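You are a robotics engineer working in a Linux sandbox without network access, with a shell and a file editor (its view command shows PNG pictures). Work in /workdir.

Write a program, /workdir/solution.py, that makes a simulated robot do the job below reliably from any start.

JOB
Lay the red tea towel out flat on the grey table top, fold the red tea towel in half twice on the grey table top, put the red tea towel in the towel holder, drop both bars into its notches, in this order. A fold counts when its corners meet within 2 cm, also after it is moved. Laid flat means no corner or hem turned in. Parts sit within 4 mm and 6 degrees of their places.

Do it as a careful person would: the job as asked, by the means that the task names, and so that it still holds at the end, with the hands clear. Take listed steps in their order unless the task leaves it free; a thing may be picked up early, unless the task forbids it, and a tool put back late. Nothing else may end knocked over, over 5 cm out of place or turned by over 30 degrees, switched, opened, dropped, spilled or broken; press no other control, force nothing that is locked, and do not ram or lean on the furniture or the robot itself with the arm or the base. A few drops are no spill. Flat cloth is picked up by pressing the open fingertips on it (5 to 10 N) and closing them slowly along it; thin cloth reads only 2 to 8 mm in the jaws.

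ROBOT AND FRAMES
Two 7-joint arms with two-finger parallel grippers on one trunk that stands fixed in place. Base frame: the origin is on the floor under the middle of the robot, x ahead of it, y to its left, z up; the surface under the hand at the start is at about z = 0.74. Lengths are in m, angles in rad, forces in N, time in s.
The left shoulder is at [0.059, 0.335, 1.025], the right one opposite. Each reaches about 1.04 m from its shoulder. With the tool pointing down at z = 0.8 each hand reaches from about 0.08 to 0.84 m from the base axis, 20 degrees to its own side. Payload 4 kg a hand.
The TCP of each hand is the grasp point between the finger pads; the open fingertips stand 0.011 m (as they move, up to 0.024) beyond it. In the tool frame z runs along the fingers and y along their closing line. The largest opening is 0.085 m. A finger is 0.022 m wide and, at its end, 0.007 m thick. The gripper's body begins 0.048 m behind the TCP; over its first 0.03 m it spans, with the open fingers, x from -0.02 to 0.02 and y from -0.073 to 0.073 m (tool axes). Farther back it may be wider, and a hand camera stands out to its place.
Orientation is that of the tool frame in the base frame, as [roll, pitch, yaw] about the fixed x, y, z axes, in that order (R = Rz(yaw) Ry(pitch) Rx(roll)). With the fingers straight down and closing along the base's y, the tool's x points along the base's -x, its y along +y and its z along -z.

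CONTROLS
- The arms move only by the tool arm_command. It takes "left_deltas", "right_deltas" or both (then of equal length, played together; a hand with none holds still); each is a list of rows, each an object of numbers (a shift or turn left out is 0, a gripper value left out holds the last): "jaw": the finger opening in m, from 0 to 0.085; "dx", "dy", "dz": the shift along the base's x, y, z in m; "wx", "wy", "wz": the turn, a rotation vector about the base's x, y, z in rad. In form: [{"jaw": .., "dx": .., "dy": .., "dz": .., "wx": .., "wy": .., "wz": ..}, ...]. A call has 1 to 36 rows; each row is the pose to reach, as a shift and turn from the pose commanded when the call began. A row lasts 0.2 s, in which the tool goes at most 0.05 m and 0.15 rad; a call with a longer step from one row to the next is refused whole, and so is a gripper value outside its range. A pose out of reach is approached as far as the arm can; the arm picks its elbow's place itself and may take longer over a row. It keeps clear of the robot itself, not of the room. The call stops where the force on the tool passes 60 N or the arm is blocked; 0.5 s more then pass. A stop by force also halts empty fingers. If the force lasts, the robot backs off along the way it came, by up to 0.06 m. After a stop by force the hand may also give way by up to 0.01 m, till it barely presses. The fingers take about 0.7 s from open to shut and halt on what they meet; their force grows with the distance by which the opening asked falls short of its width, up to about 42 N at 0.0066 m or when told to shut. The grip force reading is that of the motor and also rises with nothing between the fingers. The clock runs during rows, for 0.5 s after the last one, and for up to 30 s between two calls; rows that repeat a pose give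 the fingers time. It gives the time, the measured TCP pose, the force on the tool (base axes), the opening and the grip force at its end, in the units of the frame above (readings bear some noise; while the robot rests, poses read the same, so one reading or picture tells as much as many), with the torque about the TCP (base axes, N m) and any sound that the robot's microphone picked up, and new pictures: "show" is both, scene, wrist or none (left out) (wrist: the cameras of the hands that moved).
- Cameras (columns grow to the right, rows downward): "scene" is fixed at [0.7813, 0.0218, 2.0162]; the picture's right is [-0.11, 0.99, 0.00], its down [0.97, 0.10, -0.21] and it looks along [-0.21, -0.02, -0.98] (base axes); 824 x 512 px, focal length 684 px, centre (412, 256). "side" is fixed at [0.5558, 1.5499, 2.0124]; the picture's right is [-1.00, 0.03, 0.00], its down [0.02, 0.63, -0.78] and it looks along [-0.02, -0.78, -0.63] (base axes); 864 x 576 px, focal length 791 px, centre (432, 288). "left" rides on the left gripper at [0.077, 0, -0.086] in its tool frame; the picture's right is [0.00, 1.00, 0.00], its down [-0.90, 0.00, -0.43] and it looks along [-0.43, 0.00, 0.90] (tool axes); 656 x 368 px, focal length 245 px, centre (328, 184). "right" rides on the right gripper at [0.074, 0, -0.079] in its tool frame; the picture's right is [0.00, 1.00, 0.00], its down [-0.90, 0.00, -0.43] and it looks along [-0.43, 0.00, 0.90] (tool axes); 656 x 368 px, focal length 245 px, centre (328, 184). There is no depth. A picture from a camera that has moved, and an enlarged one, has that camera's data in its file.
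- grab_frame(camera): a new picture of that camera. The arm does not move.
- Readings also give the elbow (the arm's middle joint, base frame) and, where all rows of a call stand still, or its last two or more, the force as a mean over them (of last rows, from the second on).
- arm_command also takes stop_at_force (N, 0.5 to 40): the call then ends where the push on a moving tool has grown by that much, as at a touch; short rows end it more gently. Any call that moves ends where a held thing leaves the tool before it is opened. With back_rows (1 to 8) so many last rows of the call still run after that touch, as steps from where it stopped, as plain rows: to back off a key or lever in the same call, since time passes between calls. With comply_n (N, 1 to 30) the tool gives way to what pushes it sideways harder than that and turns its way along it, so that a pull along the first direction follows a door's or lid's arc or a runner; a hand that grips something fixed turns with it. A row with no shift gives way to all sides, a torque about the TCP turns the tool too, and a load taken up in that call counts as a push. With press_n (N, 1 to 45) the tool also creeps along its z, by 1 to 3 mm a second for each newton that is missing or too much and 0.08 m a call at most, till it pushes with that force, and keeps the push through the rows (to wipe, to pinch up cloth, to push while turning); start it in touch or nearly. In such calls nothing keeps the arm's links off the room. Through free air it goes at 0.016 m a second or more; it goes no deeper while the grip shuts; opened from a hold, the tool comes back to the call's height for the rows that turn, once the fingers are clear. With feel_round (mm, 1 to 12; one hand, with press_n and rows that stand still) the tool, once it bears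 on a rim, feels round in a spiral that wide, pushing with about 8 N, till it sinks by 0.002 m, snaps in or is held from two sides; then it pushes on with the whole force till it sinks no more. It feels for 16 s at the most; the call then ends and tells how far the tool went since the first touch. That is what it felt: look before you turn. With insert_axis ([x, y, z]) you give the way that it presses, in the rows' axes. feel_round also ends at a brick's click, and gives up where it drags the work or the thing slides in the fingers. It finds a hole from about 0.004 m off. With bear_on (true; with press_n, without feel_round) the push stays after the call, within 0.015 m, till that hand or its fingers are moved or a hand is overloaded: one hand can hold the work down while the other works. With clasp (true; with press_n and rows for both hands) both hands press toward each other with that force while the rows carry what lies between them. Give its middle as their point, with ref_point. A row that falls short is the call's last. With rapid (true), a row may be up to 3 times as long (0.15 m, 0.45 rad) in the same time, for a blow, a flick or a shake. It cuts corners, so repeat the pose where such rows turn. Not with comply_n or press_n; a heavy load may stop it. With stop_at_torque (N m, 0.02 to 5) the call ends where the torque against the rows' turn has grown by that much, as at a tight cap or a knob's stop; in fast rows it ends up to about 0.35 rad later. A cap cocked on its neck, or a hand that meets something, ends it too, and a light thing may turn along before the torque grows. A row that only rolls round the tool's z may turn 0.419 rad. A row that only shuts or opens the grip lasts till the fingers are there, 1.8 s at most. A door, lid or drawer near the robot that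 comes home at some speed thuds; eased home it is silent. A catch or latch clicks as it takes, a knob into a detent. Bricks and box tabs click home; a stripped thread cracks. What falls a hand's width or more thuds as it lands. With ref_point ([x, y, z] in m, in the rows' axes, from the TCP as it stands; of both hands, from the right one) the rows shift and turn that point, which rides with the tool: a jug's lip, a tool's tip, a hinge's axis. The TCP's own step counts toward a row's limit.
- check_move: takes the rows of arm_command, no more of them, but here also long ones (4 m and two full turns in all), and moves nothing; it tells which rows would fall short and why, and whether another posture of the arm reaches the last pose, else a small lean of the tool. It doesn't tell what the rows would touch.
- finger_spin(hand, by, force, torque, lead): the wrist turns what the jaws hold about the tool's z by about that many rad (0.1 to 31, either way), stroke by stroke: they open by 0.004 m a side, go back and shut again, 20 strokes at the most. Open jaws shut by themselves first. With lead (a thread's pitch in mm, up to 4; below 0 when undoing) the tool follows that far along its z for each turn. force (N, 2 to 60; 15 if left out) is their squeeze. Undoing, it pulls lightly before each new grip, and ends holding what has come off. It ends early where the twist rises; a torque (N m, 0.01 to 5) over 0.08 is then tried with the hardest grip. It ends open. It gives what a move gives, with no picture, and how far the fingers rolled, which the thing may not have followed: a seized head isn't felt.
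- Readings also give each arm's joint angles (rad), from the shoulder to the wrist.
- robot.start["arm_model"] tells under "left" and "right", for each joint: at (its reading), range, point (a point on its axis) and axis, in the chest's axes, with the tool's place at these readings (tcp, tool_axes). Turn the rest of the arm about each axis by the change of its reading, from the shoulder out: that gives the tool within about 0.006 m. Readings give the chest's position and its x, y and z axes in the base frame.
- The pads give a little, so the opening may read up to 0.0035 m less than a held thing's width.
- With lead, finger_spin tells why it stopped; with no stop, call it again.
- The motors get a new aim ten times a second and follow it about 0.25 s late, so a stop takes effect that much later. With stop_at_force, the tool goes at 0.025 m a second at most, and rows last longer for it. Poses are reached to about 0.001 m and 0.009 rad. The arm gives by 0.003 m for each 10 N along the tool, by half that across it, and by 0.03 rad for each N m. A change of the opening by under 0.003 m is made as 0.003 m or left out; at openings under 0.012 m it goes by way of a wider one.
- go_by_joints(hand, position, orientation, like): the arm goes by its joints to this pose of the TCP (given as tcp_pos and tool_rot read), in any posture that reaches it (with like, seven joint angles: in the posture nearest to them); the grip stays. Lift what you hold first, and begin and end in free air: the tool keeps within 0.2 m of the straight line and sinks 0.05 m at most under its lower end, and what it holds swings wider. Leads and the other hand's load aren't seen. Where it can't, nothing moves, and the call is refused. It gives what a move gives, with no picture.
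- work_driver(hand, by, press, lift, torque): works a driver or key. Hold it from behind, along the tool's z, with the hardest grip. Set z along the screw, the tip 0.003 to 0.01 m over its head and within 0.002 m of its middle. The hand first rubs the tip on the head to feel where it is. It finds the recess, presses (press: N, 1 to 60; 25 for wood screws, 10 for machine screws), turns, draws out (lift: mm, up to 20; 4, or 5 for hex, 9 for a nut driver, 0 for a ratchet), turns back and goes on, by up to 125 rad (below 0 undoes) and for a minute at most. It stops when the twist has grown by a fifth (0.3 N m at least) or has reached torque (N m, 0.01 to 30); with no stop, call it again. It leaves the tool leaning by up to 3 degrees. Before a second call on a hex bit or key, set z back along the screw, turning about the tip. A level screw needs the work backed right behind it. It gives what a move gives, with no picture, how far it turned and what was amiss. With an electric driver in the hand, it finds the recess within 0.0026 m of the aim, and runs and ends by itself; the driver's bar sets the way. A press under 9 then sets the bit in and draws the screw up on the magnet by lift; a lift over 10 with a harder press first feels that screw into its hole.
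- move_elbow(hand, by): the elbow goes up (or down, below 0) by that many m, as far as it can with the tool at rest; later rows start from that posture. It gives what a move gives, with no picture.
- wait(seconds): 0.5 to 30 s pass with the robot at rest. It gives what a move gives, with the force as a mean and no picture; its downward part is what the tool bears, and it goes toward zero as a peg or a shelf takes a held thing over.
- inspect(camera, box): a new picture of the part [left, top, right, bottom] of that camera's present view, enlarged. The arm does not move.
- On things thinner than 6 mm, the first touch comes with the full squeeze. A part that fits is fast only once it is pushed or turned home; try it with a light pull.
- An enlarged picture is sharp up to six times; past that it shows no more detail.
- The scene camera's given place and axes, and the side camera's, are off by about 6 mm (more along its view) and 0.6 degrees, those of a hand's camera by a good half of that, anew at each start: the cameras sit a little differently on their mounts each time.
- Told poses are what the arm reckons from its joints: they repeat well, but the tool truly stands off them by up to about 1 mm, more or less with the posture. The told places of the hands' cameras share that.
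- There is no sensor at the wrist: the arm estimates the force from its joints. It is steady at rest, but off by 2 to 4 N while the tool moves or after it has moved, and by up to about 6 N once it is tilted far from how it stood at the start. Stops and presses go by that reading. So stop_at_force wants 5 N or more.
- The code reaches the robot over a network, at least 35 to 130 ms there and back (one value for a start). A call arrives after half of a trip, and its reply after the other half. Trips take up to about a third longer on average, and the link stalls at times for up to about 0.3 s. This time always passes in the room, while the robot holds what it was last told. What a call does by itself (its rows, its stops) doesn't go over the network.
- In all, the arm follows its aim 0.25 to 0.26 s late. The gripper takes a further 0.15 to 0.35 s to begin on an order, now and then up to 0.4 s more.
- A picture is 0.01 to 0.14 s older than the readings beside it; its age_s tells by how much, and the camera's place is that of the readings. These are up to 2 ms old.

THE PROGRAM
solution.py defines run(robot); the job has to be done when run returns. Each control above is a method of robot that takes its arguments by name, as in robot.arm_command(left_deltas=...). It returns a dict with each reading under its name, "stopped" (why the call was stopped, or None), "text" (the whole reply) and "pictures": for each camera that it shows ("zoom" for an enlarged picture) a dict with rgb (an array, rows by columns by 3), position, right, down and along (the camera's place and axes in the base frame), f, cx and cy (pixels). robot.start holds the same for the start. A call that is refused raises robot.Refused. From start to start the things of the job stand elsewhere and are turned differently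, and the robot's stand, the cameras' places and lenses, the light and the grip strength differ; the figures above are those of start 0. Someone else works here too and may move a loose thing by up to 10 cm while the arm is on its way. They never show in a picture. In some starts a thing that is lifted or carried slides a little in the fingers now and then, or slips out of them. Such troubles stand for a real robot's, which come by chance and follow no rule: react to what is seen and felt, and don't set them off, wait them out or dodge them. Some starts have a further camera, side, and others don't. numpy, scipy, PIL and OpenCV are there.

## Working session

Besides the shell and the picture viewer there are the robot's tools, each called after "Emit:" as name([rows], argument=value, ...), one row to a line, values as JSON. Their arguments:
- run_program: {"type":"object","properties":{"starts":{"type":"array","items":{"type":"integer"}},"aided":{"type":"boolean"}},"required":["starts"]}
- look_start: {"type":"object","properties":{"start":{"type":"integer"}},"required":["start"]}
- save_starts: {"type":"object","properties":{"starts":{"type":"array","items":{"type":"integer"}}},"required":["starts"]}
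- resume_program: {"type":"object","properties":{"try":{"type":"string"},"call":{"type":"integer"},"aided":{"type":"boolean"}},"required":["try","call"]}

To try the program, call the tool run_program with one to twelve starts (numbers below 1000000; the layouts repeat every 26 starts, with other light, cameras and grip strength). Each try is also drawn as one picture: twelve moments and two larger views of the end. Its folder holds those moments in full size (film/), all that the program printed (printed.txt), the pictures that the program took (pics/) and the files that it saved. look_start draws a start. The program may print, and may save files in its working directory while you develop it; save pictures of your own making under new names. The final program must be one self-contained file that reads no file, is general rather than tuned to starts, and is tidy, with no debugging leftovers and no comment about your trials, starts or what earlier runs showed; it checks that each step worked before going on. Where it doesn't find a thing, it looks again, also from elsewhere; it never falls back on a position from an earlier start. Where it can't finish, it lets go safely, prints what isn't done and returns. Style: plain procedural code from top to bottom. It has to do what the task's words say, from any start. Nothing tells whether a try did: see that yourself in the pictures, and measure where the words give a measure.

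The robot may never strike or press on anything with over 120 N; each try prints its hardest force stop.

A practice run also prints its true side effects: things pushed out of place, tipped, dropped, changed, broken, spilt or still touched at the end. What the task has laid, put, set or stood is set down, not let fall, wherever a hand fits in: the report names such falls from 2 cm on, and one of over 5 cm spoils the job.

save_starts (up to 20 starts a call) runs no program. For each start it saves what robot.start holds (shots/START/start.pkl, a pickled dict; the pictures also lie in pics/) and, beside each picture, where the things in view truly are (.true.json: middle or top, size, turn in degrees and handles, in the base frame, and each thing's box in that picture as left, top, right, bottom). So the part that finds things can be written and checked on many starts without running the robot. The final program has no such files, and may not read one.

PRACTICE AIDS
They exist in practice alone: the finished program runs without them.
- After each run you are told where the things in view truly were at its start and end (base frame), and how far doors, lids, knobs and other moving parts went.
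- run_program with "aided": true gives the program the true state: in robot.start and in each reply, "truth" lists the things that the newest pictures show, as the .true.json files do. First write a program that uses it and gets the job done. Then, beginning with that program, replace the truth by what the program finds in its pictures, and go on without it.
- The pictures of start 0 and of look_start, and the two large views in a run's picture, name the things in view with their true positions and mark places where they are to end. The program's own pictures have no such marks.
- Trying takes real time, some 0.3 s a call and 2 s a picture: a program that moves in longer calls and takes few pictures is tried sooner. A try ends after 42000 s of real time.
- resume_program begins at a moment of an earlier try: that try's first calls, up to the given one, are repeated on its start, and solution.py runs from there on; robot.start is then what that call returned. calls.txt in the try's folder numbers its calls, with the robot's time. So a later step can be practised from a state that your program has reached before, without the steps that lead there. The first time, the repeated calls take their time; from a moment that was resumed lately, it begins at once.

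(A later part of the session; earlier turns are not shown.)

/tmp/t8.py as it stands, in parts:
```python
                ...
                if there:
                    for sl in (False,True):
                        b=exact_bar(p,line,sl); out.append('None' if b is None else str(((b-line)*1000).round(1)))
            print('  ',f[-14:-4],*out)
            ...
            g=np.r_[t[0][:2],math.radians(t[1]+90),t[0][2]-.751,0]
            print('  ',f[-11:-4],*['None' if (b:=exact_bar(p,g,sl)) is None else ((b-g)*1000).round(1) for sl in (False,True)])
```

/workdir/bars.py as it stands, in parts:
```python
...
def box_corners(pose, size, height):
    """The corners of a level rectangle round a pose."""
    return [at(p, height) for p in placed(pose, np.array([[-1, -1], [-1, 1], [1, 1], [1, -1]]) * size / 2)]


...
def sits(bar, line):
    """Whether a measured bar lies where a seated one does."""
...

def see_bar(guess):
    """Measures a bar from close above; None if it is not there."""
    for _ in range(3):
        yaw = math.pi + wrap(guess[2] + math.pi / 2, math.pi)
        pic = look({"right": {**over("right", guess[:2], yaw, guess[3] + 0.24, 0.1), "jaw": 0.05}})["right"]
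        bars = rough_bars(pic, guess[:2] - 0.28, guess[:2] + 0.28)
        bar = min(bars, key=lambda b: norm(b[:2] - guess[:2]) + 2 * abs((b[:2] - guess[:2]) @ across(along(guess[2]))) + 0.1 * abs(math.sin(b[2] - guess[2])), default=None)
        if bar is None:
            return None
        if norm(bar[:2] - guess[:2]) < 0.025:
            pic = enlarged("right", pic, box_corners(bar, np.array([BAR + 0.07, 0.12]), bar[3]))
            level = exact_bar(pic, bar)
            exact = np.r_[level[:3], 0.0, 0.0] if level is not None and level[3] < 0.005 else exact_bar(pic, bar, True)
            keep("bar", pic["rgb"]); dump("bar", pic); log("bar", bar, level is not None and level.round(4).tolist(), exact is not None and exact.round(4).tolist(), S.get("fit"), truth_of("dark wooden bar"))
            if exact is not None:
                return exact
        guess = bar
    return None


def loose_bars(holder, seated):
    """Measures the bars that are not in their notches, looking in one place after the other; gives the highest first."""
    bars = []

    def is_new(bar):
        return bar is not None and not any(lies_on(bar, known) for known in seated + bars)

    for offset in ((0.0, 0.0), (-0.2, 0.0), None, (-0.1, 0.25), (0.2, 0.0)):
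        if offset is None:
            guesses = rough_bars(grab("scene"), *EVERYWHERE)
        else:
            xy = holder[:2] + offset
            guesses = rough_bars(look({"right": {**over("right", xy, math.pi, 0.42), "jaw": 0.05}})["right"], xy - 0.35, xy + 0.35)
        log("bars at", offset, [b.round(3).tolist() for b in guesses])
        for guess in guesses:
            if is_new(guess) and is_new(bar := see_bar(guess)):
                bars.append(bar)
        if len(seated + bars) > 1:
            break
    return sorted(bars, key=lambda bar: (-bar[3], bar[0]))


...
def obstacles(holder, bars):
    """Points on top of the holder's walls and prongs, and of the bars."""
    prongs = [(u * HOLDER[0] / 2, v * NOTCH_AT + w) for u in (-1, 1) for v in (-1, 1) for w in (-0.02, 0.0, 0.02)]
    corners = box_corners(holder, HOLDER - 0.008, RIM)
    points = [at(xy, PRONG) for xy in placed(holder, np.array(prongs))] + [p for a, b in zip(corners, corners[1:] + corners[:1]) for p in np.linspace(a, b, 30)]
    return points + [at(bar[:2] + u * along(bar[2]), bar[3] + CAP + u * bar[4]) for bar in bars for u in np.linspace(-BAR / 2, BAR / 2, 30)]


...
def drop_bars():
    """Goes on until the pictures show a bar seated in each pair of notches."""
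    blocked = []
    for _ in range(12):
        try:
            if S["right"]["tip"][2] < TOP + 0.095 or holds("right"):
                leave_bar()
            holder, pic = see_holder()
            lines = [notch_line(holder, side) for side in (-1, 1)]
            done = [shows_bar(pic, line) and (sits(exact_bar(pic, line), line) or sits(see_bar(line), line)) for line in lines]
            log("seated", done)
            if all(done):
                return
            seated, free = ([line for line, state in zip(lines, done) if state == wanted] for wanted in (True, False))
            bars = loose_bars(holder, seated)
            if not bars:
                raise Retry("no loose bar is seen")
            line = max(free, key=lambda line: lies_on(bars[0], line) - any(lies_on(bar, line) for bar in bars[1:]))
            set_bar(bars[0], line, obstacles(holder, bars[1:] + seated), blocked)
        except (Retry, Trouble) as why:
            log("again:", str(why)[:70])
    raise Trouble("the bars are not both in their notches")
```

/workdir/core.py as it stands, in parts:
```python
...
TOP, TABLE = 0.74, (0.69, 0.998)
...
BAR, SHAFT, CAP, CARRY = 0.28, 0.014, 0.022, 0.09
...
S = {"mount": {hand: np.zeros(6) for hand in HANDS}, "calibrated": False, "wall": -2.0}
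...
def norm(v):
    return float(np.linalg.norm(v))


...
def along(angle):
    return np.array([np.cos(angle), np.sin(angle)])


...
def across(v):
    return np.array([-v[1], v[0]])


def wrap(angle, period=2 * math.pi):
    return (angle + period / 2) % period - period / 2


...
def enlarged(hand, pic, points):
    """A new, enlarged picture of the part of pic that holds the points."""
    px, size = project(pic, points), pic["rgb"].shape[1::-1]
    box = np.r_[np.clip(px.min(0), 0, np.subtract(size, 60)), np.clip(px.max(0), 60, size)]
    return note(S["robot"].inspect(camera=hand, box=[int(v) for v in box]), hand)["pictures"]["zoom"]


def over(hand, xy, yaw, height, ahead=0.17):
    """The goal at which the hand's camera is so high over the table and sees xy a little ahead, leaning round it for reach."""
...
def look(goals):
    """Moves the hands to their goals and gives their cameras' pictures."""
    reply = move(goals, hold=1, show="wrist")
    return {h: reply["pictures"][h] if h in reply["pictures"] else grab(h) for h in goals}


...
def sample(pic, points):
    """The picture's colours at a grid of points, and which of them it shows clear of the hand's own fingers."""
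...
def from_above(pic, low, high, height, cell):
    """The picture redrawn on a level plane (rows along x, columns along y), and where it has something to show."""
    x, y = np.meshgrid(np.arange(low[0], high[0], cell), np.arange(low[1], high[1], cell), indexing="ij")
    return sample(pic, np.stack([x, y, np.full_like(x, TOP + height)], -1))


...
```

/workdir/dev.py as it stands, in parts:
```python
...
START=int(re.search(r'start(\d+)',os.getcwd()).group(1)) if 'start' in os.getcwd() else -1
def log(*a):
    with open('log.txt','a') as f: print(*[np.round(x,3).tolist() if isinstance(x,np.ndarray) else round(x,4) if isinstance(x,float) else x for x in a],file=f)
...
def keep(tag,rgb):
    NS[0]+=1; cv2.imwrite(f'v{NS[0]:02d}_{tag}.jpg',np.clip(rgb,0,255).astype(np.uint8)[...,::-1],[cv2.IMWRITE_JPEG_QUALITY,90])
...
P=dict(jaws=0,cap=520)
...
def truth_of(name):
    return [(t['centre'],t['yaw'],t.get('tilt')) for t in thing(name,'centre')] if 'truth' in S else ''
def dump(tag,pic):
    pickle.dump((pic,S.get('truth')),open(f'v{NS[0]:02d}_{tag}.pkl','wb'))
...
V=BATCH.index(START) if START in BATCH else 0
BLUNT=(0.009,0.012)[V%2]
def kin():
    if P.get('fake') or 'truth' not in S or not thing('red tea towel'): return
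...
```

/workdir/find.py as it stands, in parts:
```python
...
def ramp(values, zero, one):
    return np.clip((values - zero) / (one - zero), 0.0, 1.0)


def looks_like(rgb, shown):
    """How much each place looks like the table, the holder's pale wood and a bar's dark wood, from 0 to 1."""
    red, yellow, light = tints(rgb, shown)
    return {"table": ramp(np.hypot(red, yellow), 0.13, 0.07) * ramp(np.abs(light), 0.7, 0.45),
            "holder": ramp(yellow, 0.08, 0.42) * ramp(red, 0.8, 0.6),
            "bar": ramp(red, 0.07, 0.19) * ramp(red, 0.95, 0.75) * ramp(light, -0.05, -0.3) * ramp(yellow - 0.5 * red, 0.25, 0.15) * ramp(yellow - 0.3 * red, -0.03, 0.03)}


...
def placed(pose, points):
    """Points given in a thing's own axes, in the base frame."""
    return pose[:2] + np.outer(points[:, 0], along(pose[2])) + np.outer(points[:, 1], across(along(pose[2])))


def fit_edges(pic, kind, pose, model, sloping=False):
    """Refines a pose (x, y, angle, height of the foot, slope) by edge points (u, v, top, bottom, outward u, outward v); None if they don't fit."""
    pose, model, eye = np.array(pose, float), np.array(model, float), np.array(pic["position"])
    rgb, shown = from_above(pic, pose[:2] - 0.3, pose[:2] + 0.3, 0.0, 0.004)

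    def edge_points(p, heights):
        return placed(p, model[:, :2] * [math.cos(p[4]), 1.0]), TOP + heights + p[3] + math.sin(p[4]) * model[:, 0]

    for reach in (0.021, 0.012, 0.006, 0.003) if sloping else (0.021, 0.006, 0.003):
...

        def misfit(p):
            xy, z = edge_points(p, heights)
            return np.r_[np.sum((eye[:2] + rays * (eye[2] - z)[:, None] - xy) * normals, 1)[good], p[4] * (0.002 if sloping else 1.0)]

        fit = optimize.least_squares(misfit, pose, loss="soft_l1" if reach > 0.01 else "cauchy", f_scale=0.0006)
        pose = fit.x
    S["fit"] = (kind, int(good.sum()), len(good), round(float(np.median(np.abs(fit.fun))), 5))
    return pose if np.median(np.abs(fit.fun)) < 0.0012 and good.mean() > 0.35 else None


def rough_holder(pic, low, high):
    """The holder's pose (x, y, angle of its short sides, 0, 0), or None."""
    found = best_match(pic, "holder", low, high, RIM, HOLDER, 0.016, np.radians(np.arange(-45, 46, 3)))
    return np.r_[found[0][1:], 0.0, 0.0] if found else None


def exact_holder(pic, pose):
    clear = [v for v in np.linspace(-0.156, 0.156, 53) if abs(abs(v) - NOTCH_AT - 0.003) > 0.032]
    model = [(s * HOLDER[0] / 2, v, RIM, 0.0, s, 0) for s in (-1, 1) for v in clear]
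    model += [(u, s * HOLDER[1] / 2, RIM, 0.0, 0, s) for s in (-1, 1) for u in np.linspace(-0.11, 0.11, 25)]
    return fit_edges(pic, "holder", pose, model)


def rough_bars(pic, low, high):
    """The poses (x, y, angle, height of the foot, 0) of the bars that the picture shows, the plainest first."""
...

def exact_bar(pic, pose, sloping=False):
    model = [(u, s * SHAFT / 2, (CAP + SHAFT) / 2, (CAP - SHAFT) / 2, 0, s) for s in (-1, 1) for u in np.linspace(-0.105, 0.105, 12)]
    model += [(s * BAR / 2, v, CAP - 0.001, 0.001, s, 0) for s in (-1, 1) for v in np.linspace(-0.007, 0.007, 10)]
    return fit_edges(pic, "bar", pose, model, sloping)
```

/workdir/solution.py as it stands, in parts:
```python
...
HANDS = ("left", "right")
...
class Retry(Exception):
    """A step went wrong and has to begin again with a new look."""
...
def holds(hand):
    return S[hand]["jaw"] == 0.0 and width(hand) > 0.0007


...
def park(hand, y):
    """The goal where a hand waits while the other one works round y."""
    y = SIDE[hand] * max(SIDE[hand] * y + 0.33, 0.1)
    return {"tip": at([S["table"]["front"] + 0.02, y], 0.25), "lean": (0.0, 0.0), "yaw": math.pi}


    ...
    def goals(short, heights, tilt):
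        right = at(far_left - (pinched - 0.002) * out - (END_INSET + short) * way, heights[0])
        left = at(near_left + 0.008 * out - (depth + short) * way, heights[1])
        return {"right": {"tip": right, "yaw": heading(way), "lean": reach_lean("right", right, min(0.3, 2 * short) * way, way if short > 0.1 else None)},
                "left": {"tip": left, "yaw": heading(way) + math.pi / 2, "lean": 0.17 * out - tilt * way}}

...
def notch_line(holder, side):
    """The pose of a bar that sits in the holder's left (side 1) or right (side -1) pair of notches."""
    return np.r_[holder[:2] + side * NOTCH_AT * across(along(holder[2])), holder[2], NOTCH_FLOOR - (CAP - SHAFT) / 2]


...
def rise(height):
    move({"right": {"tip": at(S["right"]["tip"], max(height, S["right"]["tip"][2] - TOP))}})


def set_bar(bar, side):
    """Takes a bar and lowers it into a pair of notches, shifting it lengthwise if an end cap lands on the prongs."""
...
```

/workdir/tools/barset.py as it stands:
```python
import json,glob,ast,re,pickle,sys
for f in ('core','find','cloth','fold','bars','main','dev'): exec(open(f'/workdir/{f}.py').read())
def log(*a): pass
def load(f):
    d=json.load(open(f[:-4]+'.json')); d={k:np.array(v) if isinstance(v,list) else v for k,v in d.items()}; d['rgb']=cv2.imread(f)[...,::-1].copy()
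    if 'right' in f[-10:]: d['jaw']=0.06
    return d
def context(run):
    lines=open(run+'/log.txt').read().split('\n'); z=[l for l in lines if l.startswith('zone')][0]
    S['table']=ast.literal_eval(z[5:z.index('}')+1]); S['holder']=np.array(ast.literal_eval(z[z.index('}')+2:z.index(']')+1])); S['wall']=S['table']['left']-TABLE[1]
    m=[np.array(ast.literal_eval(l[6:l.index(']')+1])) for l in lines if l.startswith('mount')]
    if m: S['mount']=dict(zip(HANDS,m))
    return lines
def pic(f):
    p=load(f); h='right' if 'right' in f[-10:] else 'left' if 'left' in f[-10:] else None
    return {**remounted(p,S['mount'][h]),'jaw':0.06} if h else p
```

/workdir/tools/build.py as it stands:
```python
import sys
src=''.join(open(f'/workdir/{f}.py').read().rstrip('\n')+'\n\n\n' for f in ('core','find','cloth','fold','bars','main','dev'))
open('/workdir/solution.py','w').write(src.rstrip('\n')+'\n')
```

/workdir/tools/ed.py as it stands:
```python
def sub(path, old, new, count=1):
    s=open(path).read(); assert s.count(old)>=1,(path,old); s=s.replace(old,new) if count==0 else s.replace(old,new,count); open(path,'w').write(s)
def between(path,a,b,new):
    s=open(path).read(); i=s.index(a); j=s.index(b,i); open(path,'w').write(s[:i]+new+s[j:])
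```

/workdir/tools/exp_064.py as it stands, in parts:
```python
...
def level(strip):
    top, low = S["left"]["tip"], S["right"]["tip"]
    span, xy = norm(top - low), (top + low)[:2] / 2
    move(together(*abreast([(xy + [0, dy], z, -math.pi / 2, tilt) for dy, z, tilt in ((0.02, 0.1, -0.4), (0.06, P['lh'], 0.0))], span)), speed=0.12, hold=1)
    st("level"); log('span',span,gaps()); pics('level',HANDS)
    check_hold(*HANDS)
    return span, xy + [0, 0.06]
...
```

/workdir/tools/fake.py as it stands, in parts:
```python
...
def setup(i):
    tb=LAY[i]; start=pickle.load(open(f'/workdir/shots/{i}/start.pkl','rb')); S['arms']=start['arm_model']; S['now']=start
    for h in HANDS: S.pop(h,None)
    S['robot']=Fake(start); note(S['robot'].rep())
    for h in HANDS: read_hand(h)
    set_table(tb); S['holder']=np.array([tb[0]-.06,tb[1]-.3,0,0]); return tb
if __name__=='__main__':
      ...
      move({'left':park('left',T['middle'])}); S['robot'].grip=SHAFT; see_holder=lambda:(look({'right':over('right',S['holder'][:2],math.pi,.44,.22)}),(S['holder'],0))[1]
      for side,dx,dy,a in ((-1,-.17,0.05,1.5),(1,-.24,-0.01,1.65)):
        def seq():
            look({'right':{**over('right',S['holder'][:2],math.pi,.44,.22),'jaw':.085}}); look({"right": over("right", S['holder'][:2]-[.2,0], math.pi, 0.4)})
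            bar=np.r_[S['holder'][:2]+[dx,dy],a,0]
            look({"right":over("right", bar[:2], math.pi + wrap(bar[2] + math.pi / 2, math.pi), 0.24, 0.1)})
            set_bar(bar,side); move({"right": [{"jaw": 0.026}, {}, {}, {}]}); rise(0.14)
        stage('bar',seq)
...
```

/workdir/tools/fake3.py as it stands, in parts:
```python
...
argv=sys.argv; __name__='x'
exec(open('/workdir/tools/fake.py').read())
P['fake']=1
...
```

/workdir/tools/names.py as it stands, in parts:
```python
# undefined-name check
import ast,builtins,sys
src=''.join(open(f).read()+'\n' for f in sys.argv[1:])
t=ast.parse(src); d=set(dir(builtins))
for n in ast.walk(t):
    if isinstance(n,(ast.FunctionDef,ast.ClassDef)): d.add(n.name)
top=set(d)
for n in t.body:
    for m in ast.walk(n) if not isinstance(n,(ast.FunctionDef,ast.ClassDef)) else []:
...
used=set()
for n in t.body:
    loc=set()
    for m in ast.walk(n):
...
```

```bash
cd /workdir; cat > /tmp/e2.py <<'E'
exec(open('tools/ed.py').read())
between('find.py','def fit_edges','def rough_holder','''def edge_points(pose, model, heights):
    """Where the model's points lie, at these heights over its foot: their places and their z."""
    return placed(pose, model[:, :2] * [math.cos(pose[4]), 1.0]), TOP + heights + pose[3] + math.sin(pose[4]) * model[:, 0]


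def find_edges(pic, kind, pose, model, reach):
    """Seeks the thing's edge within reach of each point of its model; gives the eye, the points' heights, the rays and which were found."""
    eye, steps = np.array(pic["position"]), np.arange(-reach - 0.003, reach + 0.0031, 0.00025)
    normals = placed(np.r_[0.0, 0.0, pose[2]], model[:, 4:])
    heights = np.where(np.sum((eye[:2] - placed(pose, model)) * normals, 1) < 0, model[:, 2], model[:, 3])
    points, z = edge_points(pose, model, heights)
    xy = points[:, None] + steps[:, None] * normals[:, None]
    colours, free = sample(pic, np.dstack([xy, np.broadcast_to(z[:, None], xy.shape[:2])]))
    rgb, shown = from_above(pic, pose[:2] - 0.3, pose[:2] + 0.3, 0.0, 0.004)
    like = looks_like(np.vstack([colours.reshape(-1, 3), rgb[shown]]), np.r_[np.zeros(free.size, bool), np.ones(shown.sum(), bool)])
    like = like[kind][:free.size].reshape(free.shape)
    slope = np.abs(ndimage.gaussian_filter1d(colours[..., 0] - colours[..., 2], 3, axis=1, order=1, mode="nearest"))
    edge = (slope / (np.median(slope.max(1)) + 1e-6))[:, 12:-12] * ramp(like[:, :-24] - like[:, 24:], 0.1, 0.4)
    edge *= free[:, :-24] & free[:, 24:]
    return eye, heights, (points + steps[12:-12][edge.argmax(1)][:, None] * normals - eye[:2]) / (eye[2] - z)[:, None], edge.max(1) > 0.35


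def fit_edges(pics, kind, pose, model):
    """Refines a pose (x, y, angle, height of the foot, slope) by edge points (u, v, top, bottom, outward u, outward v); None if they don't fit.

    From a single picture the thing is taken to lie level."""
    model = np.array(model, float)

    def misfit(p, sights):
        normals, errors = placed(np.r_[0.0, 0.0, p[2]], model[:, 4:]), [[p[4] * (len(pics) == 1)]]
        for eye, heights, rays, good in sights:
            xy, z = edge_points(p, model, heights)
            errors.append(np.sum((eye[:2] + rays * (eye[2] - z)[:, None] - xy) * normals, 1)[good])
        return np.concatenate(errors)

    for reach in (0.021,) * len(pics) + (0.006, 0.003):
        sights = [find_edges(pic, kind, pose, model, reach) for pic in pics]
        good = np.mean([sight[3] for sight in sights], 0)
        if min(np.count_nonzero(good * (model[:, 4:] @ side > 0.5)) for side in ((1, 0), (-1, 0), (0, 1), (0, -1))) < 3:
            return None
        fit = optimize.least_squares(misfit, pose, loss="soft_l1" if reach > 0.01 else "cauchy", f_scale=0.0006, args=(sights,))
        pose = fit.x
    S["fit"] = (kind, round(float(good.mean()), 2), round(float(np.median(np.abs(fit.fun))), 5))
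    return pose if np.median(np.abs(fit.fun)) < 0.0012 and good.mean() > 0.35 else None


''')
sub('find.py','return fit_edges(pic, "holder", pose, model)','return fit_edges([pic], "holder", pose, model)')
sub('find.py','def exact_bar(pic, pose, sloping=False):','def exact_bar(pics, pose):')
sub('find.py','return fit_edges(pic, "bar", pose, model, sloping)','return fit_edges(pics, "bar", pose, model)')
sub('find.py','model += [(s * BAR / 2, v,','model += [(s * (BAR / 2 - 0.001), v,')
sub('bars.py','mean() > 0.3','mean() > 0.6')
sub('bars.py','sits(exact_bar(pic, line), line)','sits(exact_bar([pic], line), line)')
between('bars.py','def see_bar','def loose_bars','''def see_bar(guess):
    """Measures a bar from close above, and from a second place if it does not lie on the table; None if it is not there."""
    for _ in range(3):
        yaw = math.pi + wrap(guess[2] + math.pi / 2, math.pi)
        pic = look({"right": {**over("right", guess[:2], yaw, guess[3] + 0.24, 0.1), "jaw": 0.05}})["right"]
        bars = rough_bars(pic, guess[:2] - 0.28, guess[:2] + 0.28)
        bar = min(bars, key=lambda b: norm(b[:2] - guess[:2]) + 2 * abs((b[:2] - guess[:2]) @ across(along(guess[2]))) + 0.1 * abs(math.sin(b[2] - guess[2])), default=None)
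        if bar is None:
            return None
        if norm(bar[:2] - guess[:2]) < 0.025:
            frame = box_corners(bar, np.array([BAR + 0.07, 0.12]), bar[3])
            pics = [enlarged("right", pic, frame)]
            exact = exact_bar(pics, bar)
            keep("bar", pics[0]["rgb"]); dump("bar", pics[0]); log("bar", bar, exact is not None and exact.round(4).tolist(), S.get("fit"), truth_of("dark wooden bar"))
            if exact is not None and exact[3] < 0.005:
                return np.r_[exact[:3], 0.0, 0.0]
            pics.append(enlarged("right", look({"right": over("right", bar[:2], yaw, bar[3] + 0.24, -0.35)})["right"], frame))
            exact = exact_bar(pics, bar if exact is None else exact)
            keep("bar2", pics[1]["rgb"]); dump("bar2", pics[1]); log("bar2", exact is not None and exact.round(4).tolist(), S.get("fit"))
            if exact is not None:
                return exact
        guess = bar
    return None


''')
E
python3 /tmp/e2.py; sed -i 's/exact_bar(p,line,sl)/exact_bar([p],line)/; s/exact_bar(p,g,sl)/exact_bar([p],g)/; s/for sl in (False,True)/for sl in (0,)/' /tmp/t8.py; python3 /tmp/t8.py 2>&1 | cut -c1-220 | grep -v '0:0... 0:0' | head -70; grep -h '^holder' keep077/077_start11/log.txt | tail -2; grep -h "^bars at" keep077/077_start11/log.txt keep077/077_start7/log.txt| head -30 | cut -c1-200
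```

```text
keep077/077_start0
   v27_bar [-2.1  0.6 -4.5 -1.7 -0. ]
   v29_holder 1:1.00 [-2.7  4.1 -2.1 19.7  0. ] 0:0.07
   v30_bar [-0.8  0.8 -0.6 -1.5 -0. ]
   v31_holder 1:1.00 None 0:0.07
   v32_holder 1:1.00 [-0.7 -0.6  3.9 -1.8  0. ] 1:0.93 [-0.   0.5 -4.3 -1.4  0. ]
keep077/077_start11
   v28_bar [-1.  -0.4  6.5 -0.  -0. ]
   v30_holder 1:1.00 [-1.1  0.9  3.8  9.7  0. ] 0:0.10
   v31_holder 1:1.00 [-1.1  0.9 -2.4  9.6  0. ] 0:0.08
   v32_holder 1:1.00 [-1.1  0.8  0.4  9.6  0. ] 0:0.09
   v33_holder 1:1.00 [-1.   0.8  0.8  9.3  0. ] 0:0.10
   v34_holder 1:1.00 [-1.1  1.   2.3  9.5  0. ] 0:0.09
   v35_holder 1:1.00 [-1.1  0.8  1.3  9.9  0. ] 0:0.08
keep077/077_start13
   v27_bar [-0.6  1.  -3.  -0.8  0. ]
   v29_holder 1:1.00 [ 0.7  2.3 -3.6  8.6  0. ] 0:0.13
   v30_bar [ 0.2  0.7  4.7 -1.  -0. ]
   v31_holder 1:1.00 None 0:0.09
   v32_holder 1:1.00 [ 1.5  0.7 -7.5 -0.8  0. ] 1:0.95 [-1.4  0.1  1.3 -0.3  0. ]
keep077/077_start14
   v30_bar [ -1.1  -1.  -10.3  -0.9  -0. ]
   v31_bar [-1.  -0.7 -9.5 -0.9 -0. ]
   v32_bar [-1.  -1.  -9.8 -1.1 -0. ]
   v33_bar [-0.9 -0.7 -7.6 -0.7  0. ]
   v35_holder 1:1.00 [-1.4 -1.7 16.3 -1.3  0. ] 0:0.10
   v36_bar [-0.2  0.5 -1.4 -0.9  0. ]
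   v38_holder 0:0.08 1:0.94 [ 0.1 -0.8 -1.7 -0.7  0. ]
   v39_bar [-0.7  0.4 -1.7 -1.   0. ]
   v41_holder 1:1.00 [-0.1 -2.2  7.2 -0.9  0. ] 0:0.08
   v42_bar [-1.2 -0.5 -6.4 -0.8 -0. ]
   v43_holder 1:1.00 [ 0.4 -0.9  6.5 -3.8  0. ] 0:0.10
keep077/077_start16
   v39_bar [-1.1 -0.2  1.6 -0.8 -0. ]
   v41_holder 1:1.00 [-1.8  4.5  1.2 26.5  0. ] 0:0.08
   v42_bar [-1.4 -1.   0.1 -0.4 -0. ]
   v43_holder 1:1.00 [ 1.6 -0.4 -5.7 -3.1  0. ] 0:0.09
   v44_holder 1:1.00 [ 1.4 -1.  -1.3 -0.6  0. ] 1:1.00 [-0.  -0.6 -2.1 -0.7  0. ]
keep077/077_start18
   v27_bar [-0.2  0.2  7.5 -0.  -0. ]
   v29_holder 1:1.00 [-3.5  2.5 -3.5 17.6  0. ] 0:0.08
   v30_bar [-0.1 -0.1 11.   0.  -0. ]
   v31_holder 1:1.00 None 0:0.09
   v32_holder 1:1.00 [ 0.8  0.  -2.4 -0.4  0. ] 1:0.99 [-0.4 -0.9  5.  -0.1  0. ]
keep077/077_start7
   v27_bar [-0.2  0.   0.7 -1.3  0. ]
   v29_holder 1:0.98 [ 1.3 -0.4 11.2 -1.1  0. ] 0:0.06
   v30_holder 1:0.98 [ 1.2 -0.   4.  -1.1  0. ] 0:0.08
   v31_holder 1:0.99 [ 1.3 -0.3  3.  -1.4  0. ] 0:0.07
   v32_holder 1:0.98 [ 1.4 -0.5  6.8 -1.2  0. ] 0:0.08
   v33_holder 1:0.97 [ 1.4  0.1  2.8 -0.9  0. ] 0:0.10
   v34_holder 1:0.98 [ 1.4 -1.1  0.6 -1.   0. ] 0:0.08
keep078/078_start17
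   v34_bar [-1.9  0.4 -5.9 -0.7 -0. ]
   v36_holder 1:1.00 [-0.3 -2.6  7.1 -0.   0. ] 0:0.10
   v37_bar [-1.5 -0.3  0.1 -0.8 -0. ]
   v38_holder 1:1.00 None 0:0.10
   v39_holder 1:1.00 [-0.2 -1.7 16.5 -0.5  0. ] 1:0.94 None
keep078/078_start5
   v28_bar [-3.7  0.4  5.3  0.3 -0. ]
   v30_bar [-3.2 -0.4 -0.4  0.3  0. ]
   v32_bar [-2.9 -0.4 -2.9  0.  -0. ]
   v34_bar [-3.2 -0.3 -0.1  0.2 -0. ]
   v36_bar [-3.2 -0.3  3.3  0.6 -0. ]
   v38_bar [-3.1 -0.1  4.2  0.1 -0. ]
   v40_bar [-3.1  0.1  6.1  0.4 -0. ]
   v42_bar [-2.6 -0.  -6.5  0.5 -0. ]
holder [0.618, -0.627, 0.0, 0.0] [0.6164, -0.625, -0.0004, -0.0024] ('holder', 112, 112, 2e-05) [([0.618, -0.624, 0.77], -90.0, 0)]
holder [0.618, -0.627, 0.0, 0.0] [0.6163, -0.625, -0.0004, -0.0022] ('holder', 112, 112, 3e-05) [([0.618, -0.624, 0.77], -90.0, 0)]
bars at (-0.2, 0.0) [[0.375, -0.603, 1.431, 0.0]]
bars at (-0.2, 0.0) []
bars at (0.0, 0.0) [[0.61, -0.695, 0.0, 0.042], [0.454, -0.671, -1.536, 0.0]]
bars at None [[0.47, -0.608, -1.536, 0.042], [0.598, -0.7, 0.035, 0.02]]
bars at (-0.1, 0.25) [[0.45, -0.589, -1.536, 0.0]]
bars at (0.2, 0.0) []
bars at (-0.2, 0.0) [[0.454, -0.695, -1.536, 0.0]]
bars at (0.0, 0.0) [[0.61, -0.695, 0.0, 0.042], [0.454, -0.675, -1.501, 0.0]]
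bars at None [[0.47, -0.608, -1.536, 0.042], [0.598, -0.7, 0.035, 0.02]]
bars at (-0.1, 0.25) [[0.45, -0.589, -1.536, 0.0]]
bars at (0.2, 0.0) []
bars at (-0.2, 0.0) []
bars at (0.0, 0.0) [[0.61, -0.695, 0.0, 0.042], [0.454, -0.671, -1.501, 0.0]]
bars at None [[0.47, -0.608, -1.536, 0.042], [0.598, -0.696, 0.035, 0.02]]
bars at (-0.1, 0.25) [[0.45, -0.589, -1.536, 0.0]]
bars at (0.2, 0.0) []
bars at (-0.2, 0.0) []
bars at (0.0, 0.0) [[0.61, -0.695, 0.0, 0.042], [0.454, -0.675, -1.501, 0.0]]
bars at None [[0.47, -0.608, -1.536, 0.042], [0.598, -0.7, 0.035, 0.02]]
bars at (-0.1, 0.25) [[0.45, -0.617, -1.536, 0.0]]
bars at (0.2, 0.0) []
bars at (-0.2, 0.0) []
bars at (0.0, 0.0) [[0.61, -0.695, 0.0, 0.042], [0.45, -0.643, -1.536, 0.0]]
bars at None [[0.47, -0.608, -1.536, 0.042], [0.598, -0.7, 0.035, 0.02]]
bars at (-0.1, 0.25) [[0.45, -0.617, -1.536, 0.0]]
bars at (0.2, 0.0) []
bars at (-0.2, 0.0) [[0.454, -0.699, -1.536, 0.0]]
bars at (0.0, 0.0) [[0.61, -0.695, 0.0, 0.042], [0.454, -0.675, -1.501, 0.0]]
bars at None [[0.47, -0.608, -1.536, 0.042], [0.598, -0.7, 0.035, 0.02]]
bars at (-0.2, 0.0) [[0.273, -0.496, 1.571, 0.0]]
```

```bash
cd /workdir; sed -n '/^IN/,$p' keep077/077_start11/log.txt | grep -E '^(bar |plan|shift|seated|   off|gaps)' | cut -c1-250 | head; grep -hE '^(shift|seated\?)' keep07[78]/*/log.txt | cut -c1-100; grep -l '^mount' keep07*/*/log.txt runs/*/log.txt 2>/dev/null | sed 's/.*start//; s/\/.*//' | sort -n | uniq | tr '\n' ' '
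```

```text
gaps [0.009, 0.166, 0.144, 0.023, 0.026, 0.15]
seated [] taken []
bar [0.375, -0.607, 1.431, 0.0] [0.3752, -0.6023, 1.4324, -0.0015] ('bar', 35, 44, 0.00024) [([0.376, -0.602, 0.751], 172.0, 0), ([0.454, -0.64, 0.751], -178.0, 0)]
plan 4.574 3.1409 0.0 0.0
   off right 0.0057 stopped in row 8 (right hand): the force on the tool changed []
shift 0.0 high 0.0056
seated [] taken [-1]
seated [] taken [-1]
seated [] taken [-1]
seated [] taken [-1]
shift [0.0, -0.01] [0.37, 0.422] depth 0.0318
shift 0.0 high 0.0013
shift 0.0 high 0.0003
seated? [-0.0014, -0.0011, 0.004, -0.0046] ('bar', 39, 44, 0.00024)
seated? [-0.0008, 0.0012, -0.0031, -0.0041] ('bar', 38, 44, 0.0001)
shift [0.001, -0.008] [0.377, 0.133] depth 0.0123
shift 0.0 high 0.0056
shift [-0.0, -0.011] [0.372, 0.425] depth 0.028
shift 0.0 high 0.0044
shift 0.0 high 0.0009
seated? [0.0008, 0.0003, -0.0055, -0.0035] ('bar', 39, 44, 0.00021)
seated? [-0.0021, 0.0006, 0.0011, -0.0029] ('bar', 38, 44, 0.00023)
shift [0.001, -0.012] [0.413, 0.355] depth 0.031
shift 0.0 high 0.0003
shift 0.0 high -0.0004
shift 0.0 high -0.0002
shift [0.002, -0.014] [0.37, 0.402] depth 0.0338
shift 0.0 high 0.0069
shift 0.0 high 0.0067
seated? [0.0008, -0.0015, -0.0013, -0.0033] ('bar', 39, 44, 1e-05)
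seated? [-0.0007, 0.0001, -0.0086, -0.0034] ('bar', 38, 44, 0.00024)
shift [-0.0, -0.009] [0.463, 0.417] depth 0.0338
shift 0.0 high 0.0003
shift 0.0 high 0.0024
seated? [0.0004, -0.0004, -0.0007, -0.0031] ('bar', 37, 44, 0.00023)
seated? [-0.0007, -0.0005, 0.0018, -0.0029] ('bar', 38, 44, 0.0002)
shift [-0.001, -0.013] [0.37, 0.208] depth 0.0285
shift 0.0 high 0.0002
shift [0.005, -0.013] [0.374, 0.021] depth 0.042
shift [0.0, -0.015] [0.372, 0.159] depth 0.0365
shift 0.0 high 0.0005
shift 0.0 high 0.0002
seated? [-0.0009, -0.0035, 0.0003, -0.0033] ('bar', 35, 44, 0.00022)
seated? [-0.001, 0.0006, -0.0061, -0.004] ('bar', 31, 44, 4e-05)
shift [0.0, -0.013] [0.462, 0.411] depth 0.0358
shift [0.001, -0.015] [0.372, 0.41] depth 0.0338
shift [0.002, -0.021] [0.47, 0.403] depth 0.0545
0 1 2 3 4 5 6 7 8 9 10 11 12 13 14 15 16 17 18 19 
```

```bash
cd /workdir; tail -1 keep077/077_start11/log.txt; python3 - <<'E'
import glob,ast,json,re
M={}
for f in sorted(glob.glob('runs/*/log.txt'))+sorted(glob.glob('keep07*/*/log.txt')):
    m=[ast.literal_eval(l[6:l.index(']')+1]) for l in open(f) if l.startswith('mount')]
    if len(m)==2: M[int(re.search(r'start(\d+)',f).group(1))]=m
open('mounts.txt','w').write(repr(M)); print(len(M))
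E
python3 - <<'E'
exec(open('/workdir/tools/ed.py').read())
s=open('/workdir/dev.py').read()
s=s.replace('BLUNT=(0.009,0.012)[V%2]\n','')
open('/workdir/dev.py','w').write(s)
open('/workdir/devbars.py','w').write('MOUNTS='+open('/workdir/mounts.txt').read()+'''
SLIPS={5:[],13:[],9:[],11:[],7:[(0,0.45)],14:[(0,0.6)],0:[(0,0.75)],1:[(0,0.9)],4:[(1,0.4)],6:[(1,0.65)],17:[(1,0.85)],18:[(0,1.0),(2,0.55)]}
_move=move; CNT=[0]
def move(goals,speed=0.23,hold=0,**o):
    g=goals.get('right')
    if speed==0.12 and isinstance(g,list) and len(g)==3 and holds('right'):
        f=dict(SLIPS.get(START,[])).get(CNT[0]); CNT[0]+=1
        if f:
            mid={k:np.array(g[0][k])+(np.array(g[1][k])-np.array(g[0][k]))*f for k in g[0]}
            _move({'right':[g[0],mid,{'jaw':0.03},{},{},{},{}]},speed=0.12); log('FORCED',f); raise Retry('forced')
    return _move(goals,speed,hold,**o)
def stow_towel():
    S['mount']=dict(zip(HANDS,map(np.array,MOUNTS[START]))); move({'left':park('left',S['table']['middle'])})
P['cap']=200
''')
s=open('/workdir/tools/build.py').read().replace("'main','dev'))","'main','dev',*sys.argv[1:]))")
open('/workdir/tools/build.py','w').write(s)
E
python3 - <<'E'
exec(open('/workdir/tools/ed.py').read())
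sub('/workdir/tools/fake.py',"bar=np.r_[S['holder'][:2]+[dx,dy],a,0]","bar=np.r_[S['holder'][:2]+[dx,dy],a,0,0]")
sub('/workdir/tools/fake.py',"""set_bar(bar,side); move({"right": [{"jaw": 0.026}, {}, {}, {}]}); rise(0.14)""","""look({"right":over("right", bar[:2], math.pi + wrap(bar[2] + math.pi / 2, math.pi), 0.24, -0.35)}); set_bar(bar,notch_line(S['holder'],side),obstacles(S['holder'],[]),[])""")
sub('/workdir/tools/fake.py',"tb[1]-.3,0,0])","tb[1]-.3,0,0,0])")
sub('/workdir/tools/fake.py',"((-1,-.17,0.05,1.5),(1,-.24,-0.01,1.65))","((-1,-.17,0.05,1.5),(1,-.24,-0.01,1.65),(1,-.1,0.0,0.6),(-1,0.0,-.07,0.0))")
E
python3 tools/build.py devbars; python3 tools/names.py solution.py; time python3 tools/fake.py bars
```

```text
gaps [0.009, 0.166, 0.144, 0.023, 0.026, 0.15] [([0.618, -0.624, 0.77], -90.0, 0)] [([0.618, -0.694, 0.793], 90.0, 0), ([0.454, -0.64, 0.751], -178.0, 0)]
20
unused: ['V', 'jaws', 'on_plane', 'restore', 'saved_view', 'set_table', 'sidelook', 'zoom']
(0.578, 0.026) sv:e1 bar: bar: bar:e1 bar:w47
(0.678, -0.424) sv: bar: bar: bar: bar:
(0.578, -0.374) sv: bar: bar: bar: bar:
(0.678, 0.026) sv: bar: bar: bar:e1 bar:
(0.778, 0.026) sv: bar:e1 bar:e1 bar: bar:w50
(0.578, -0.174) sv: bar: bar: bar: bar:
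(0.728, -0.324) sv: bar: bar:e1 bar: bar:
(0.728, -0.024) sv: bar: bar:e1 bar: bar:e1
(0.628, -0.024) sv:e2 bar: bar: bar: bar:
(0.678, -0.074) sv:[r7 0.09]e1d5 bar: bar: bar: bar:
(0.578, -0.274) sv: bar: bar:e1 bar: bar:
(0.778, -0.224) sv: bar: bar: bar:e1 bar:
(0.628, -0.224) sv: bar: bar: bar: bar:
(0.778, -0.124) sv: bar: bar: bar: bar:
real	0m19.350s
user	0m19.024s
sys	0m0.131s
```

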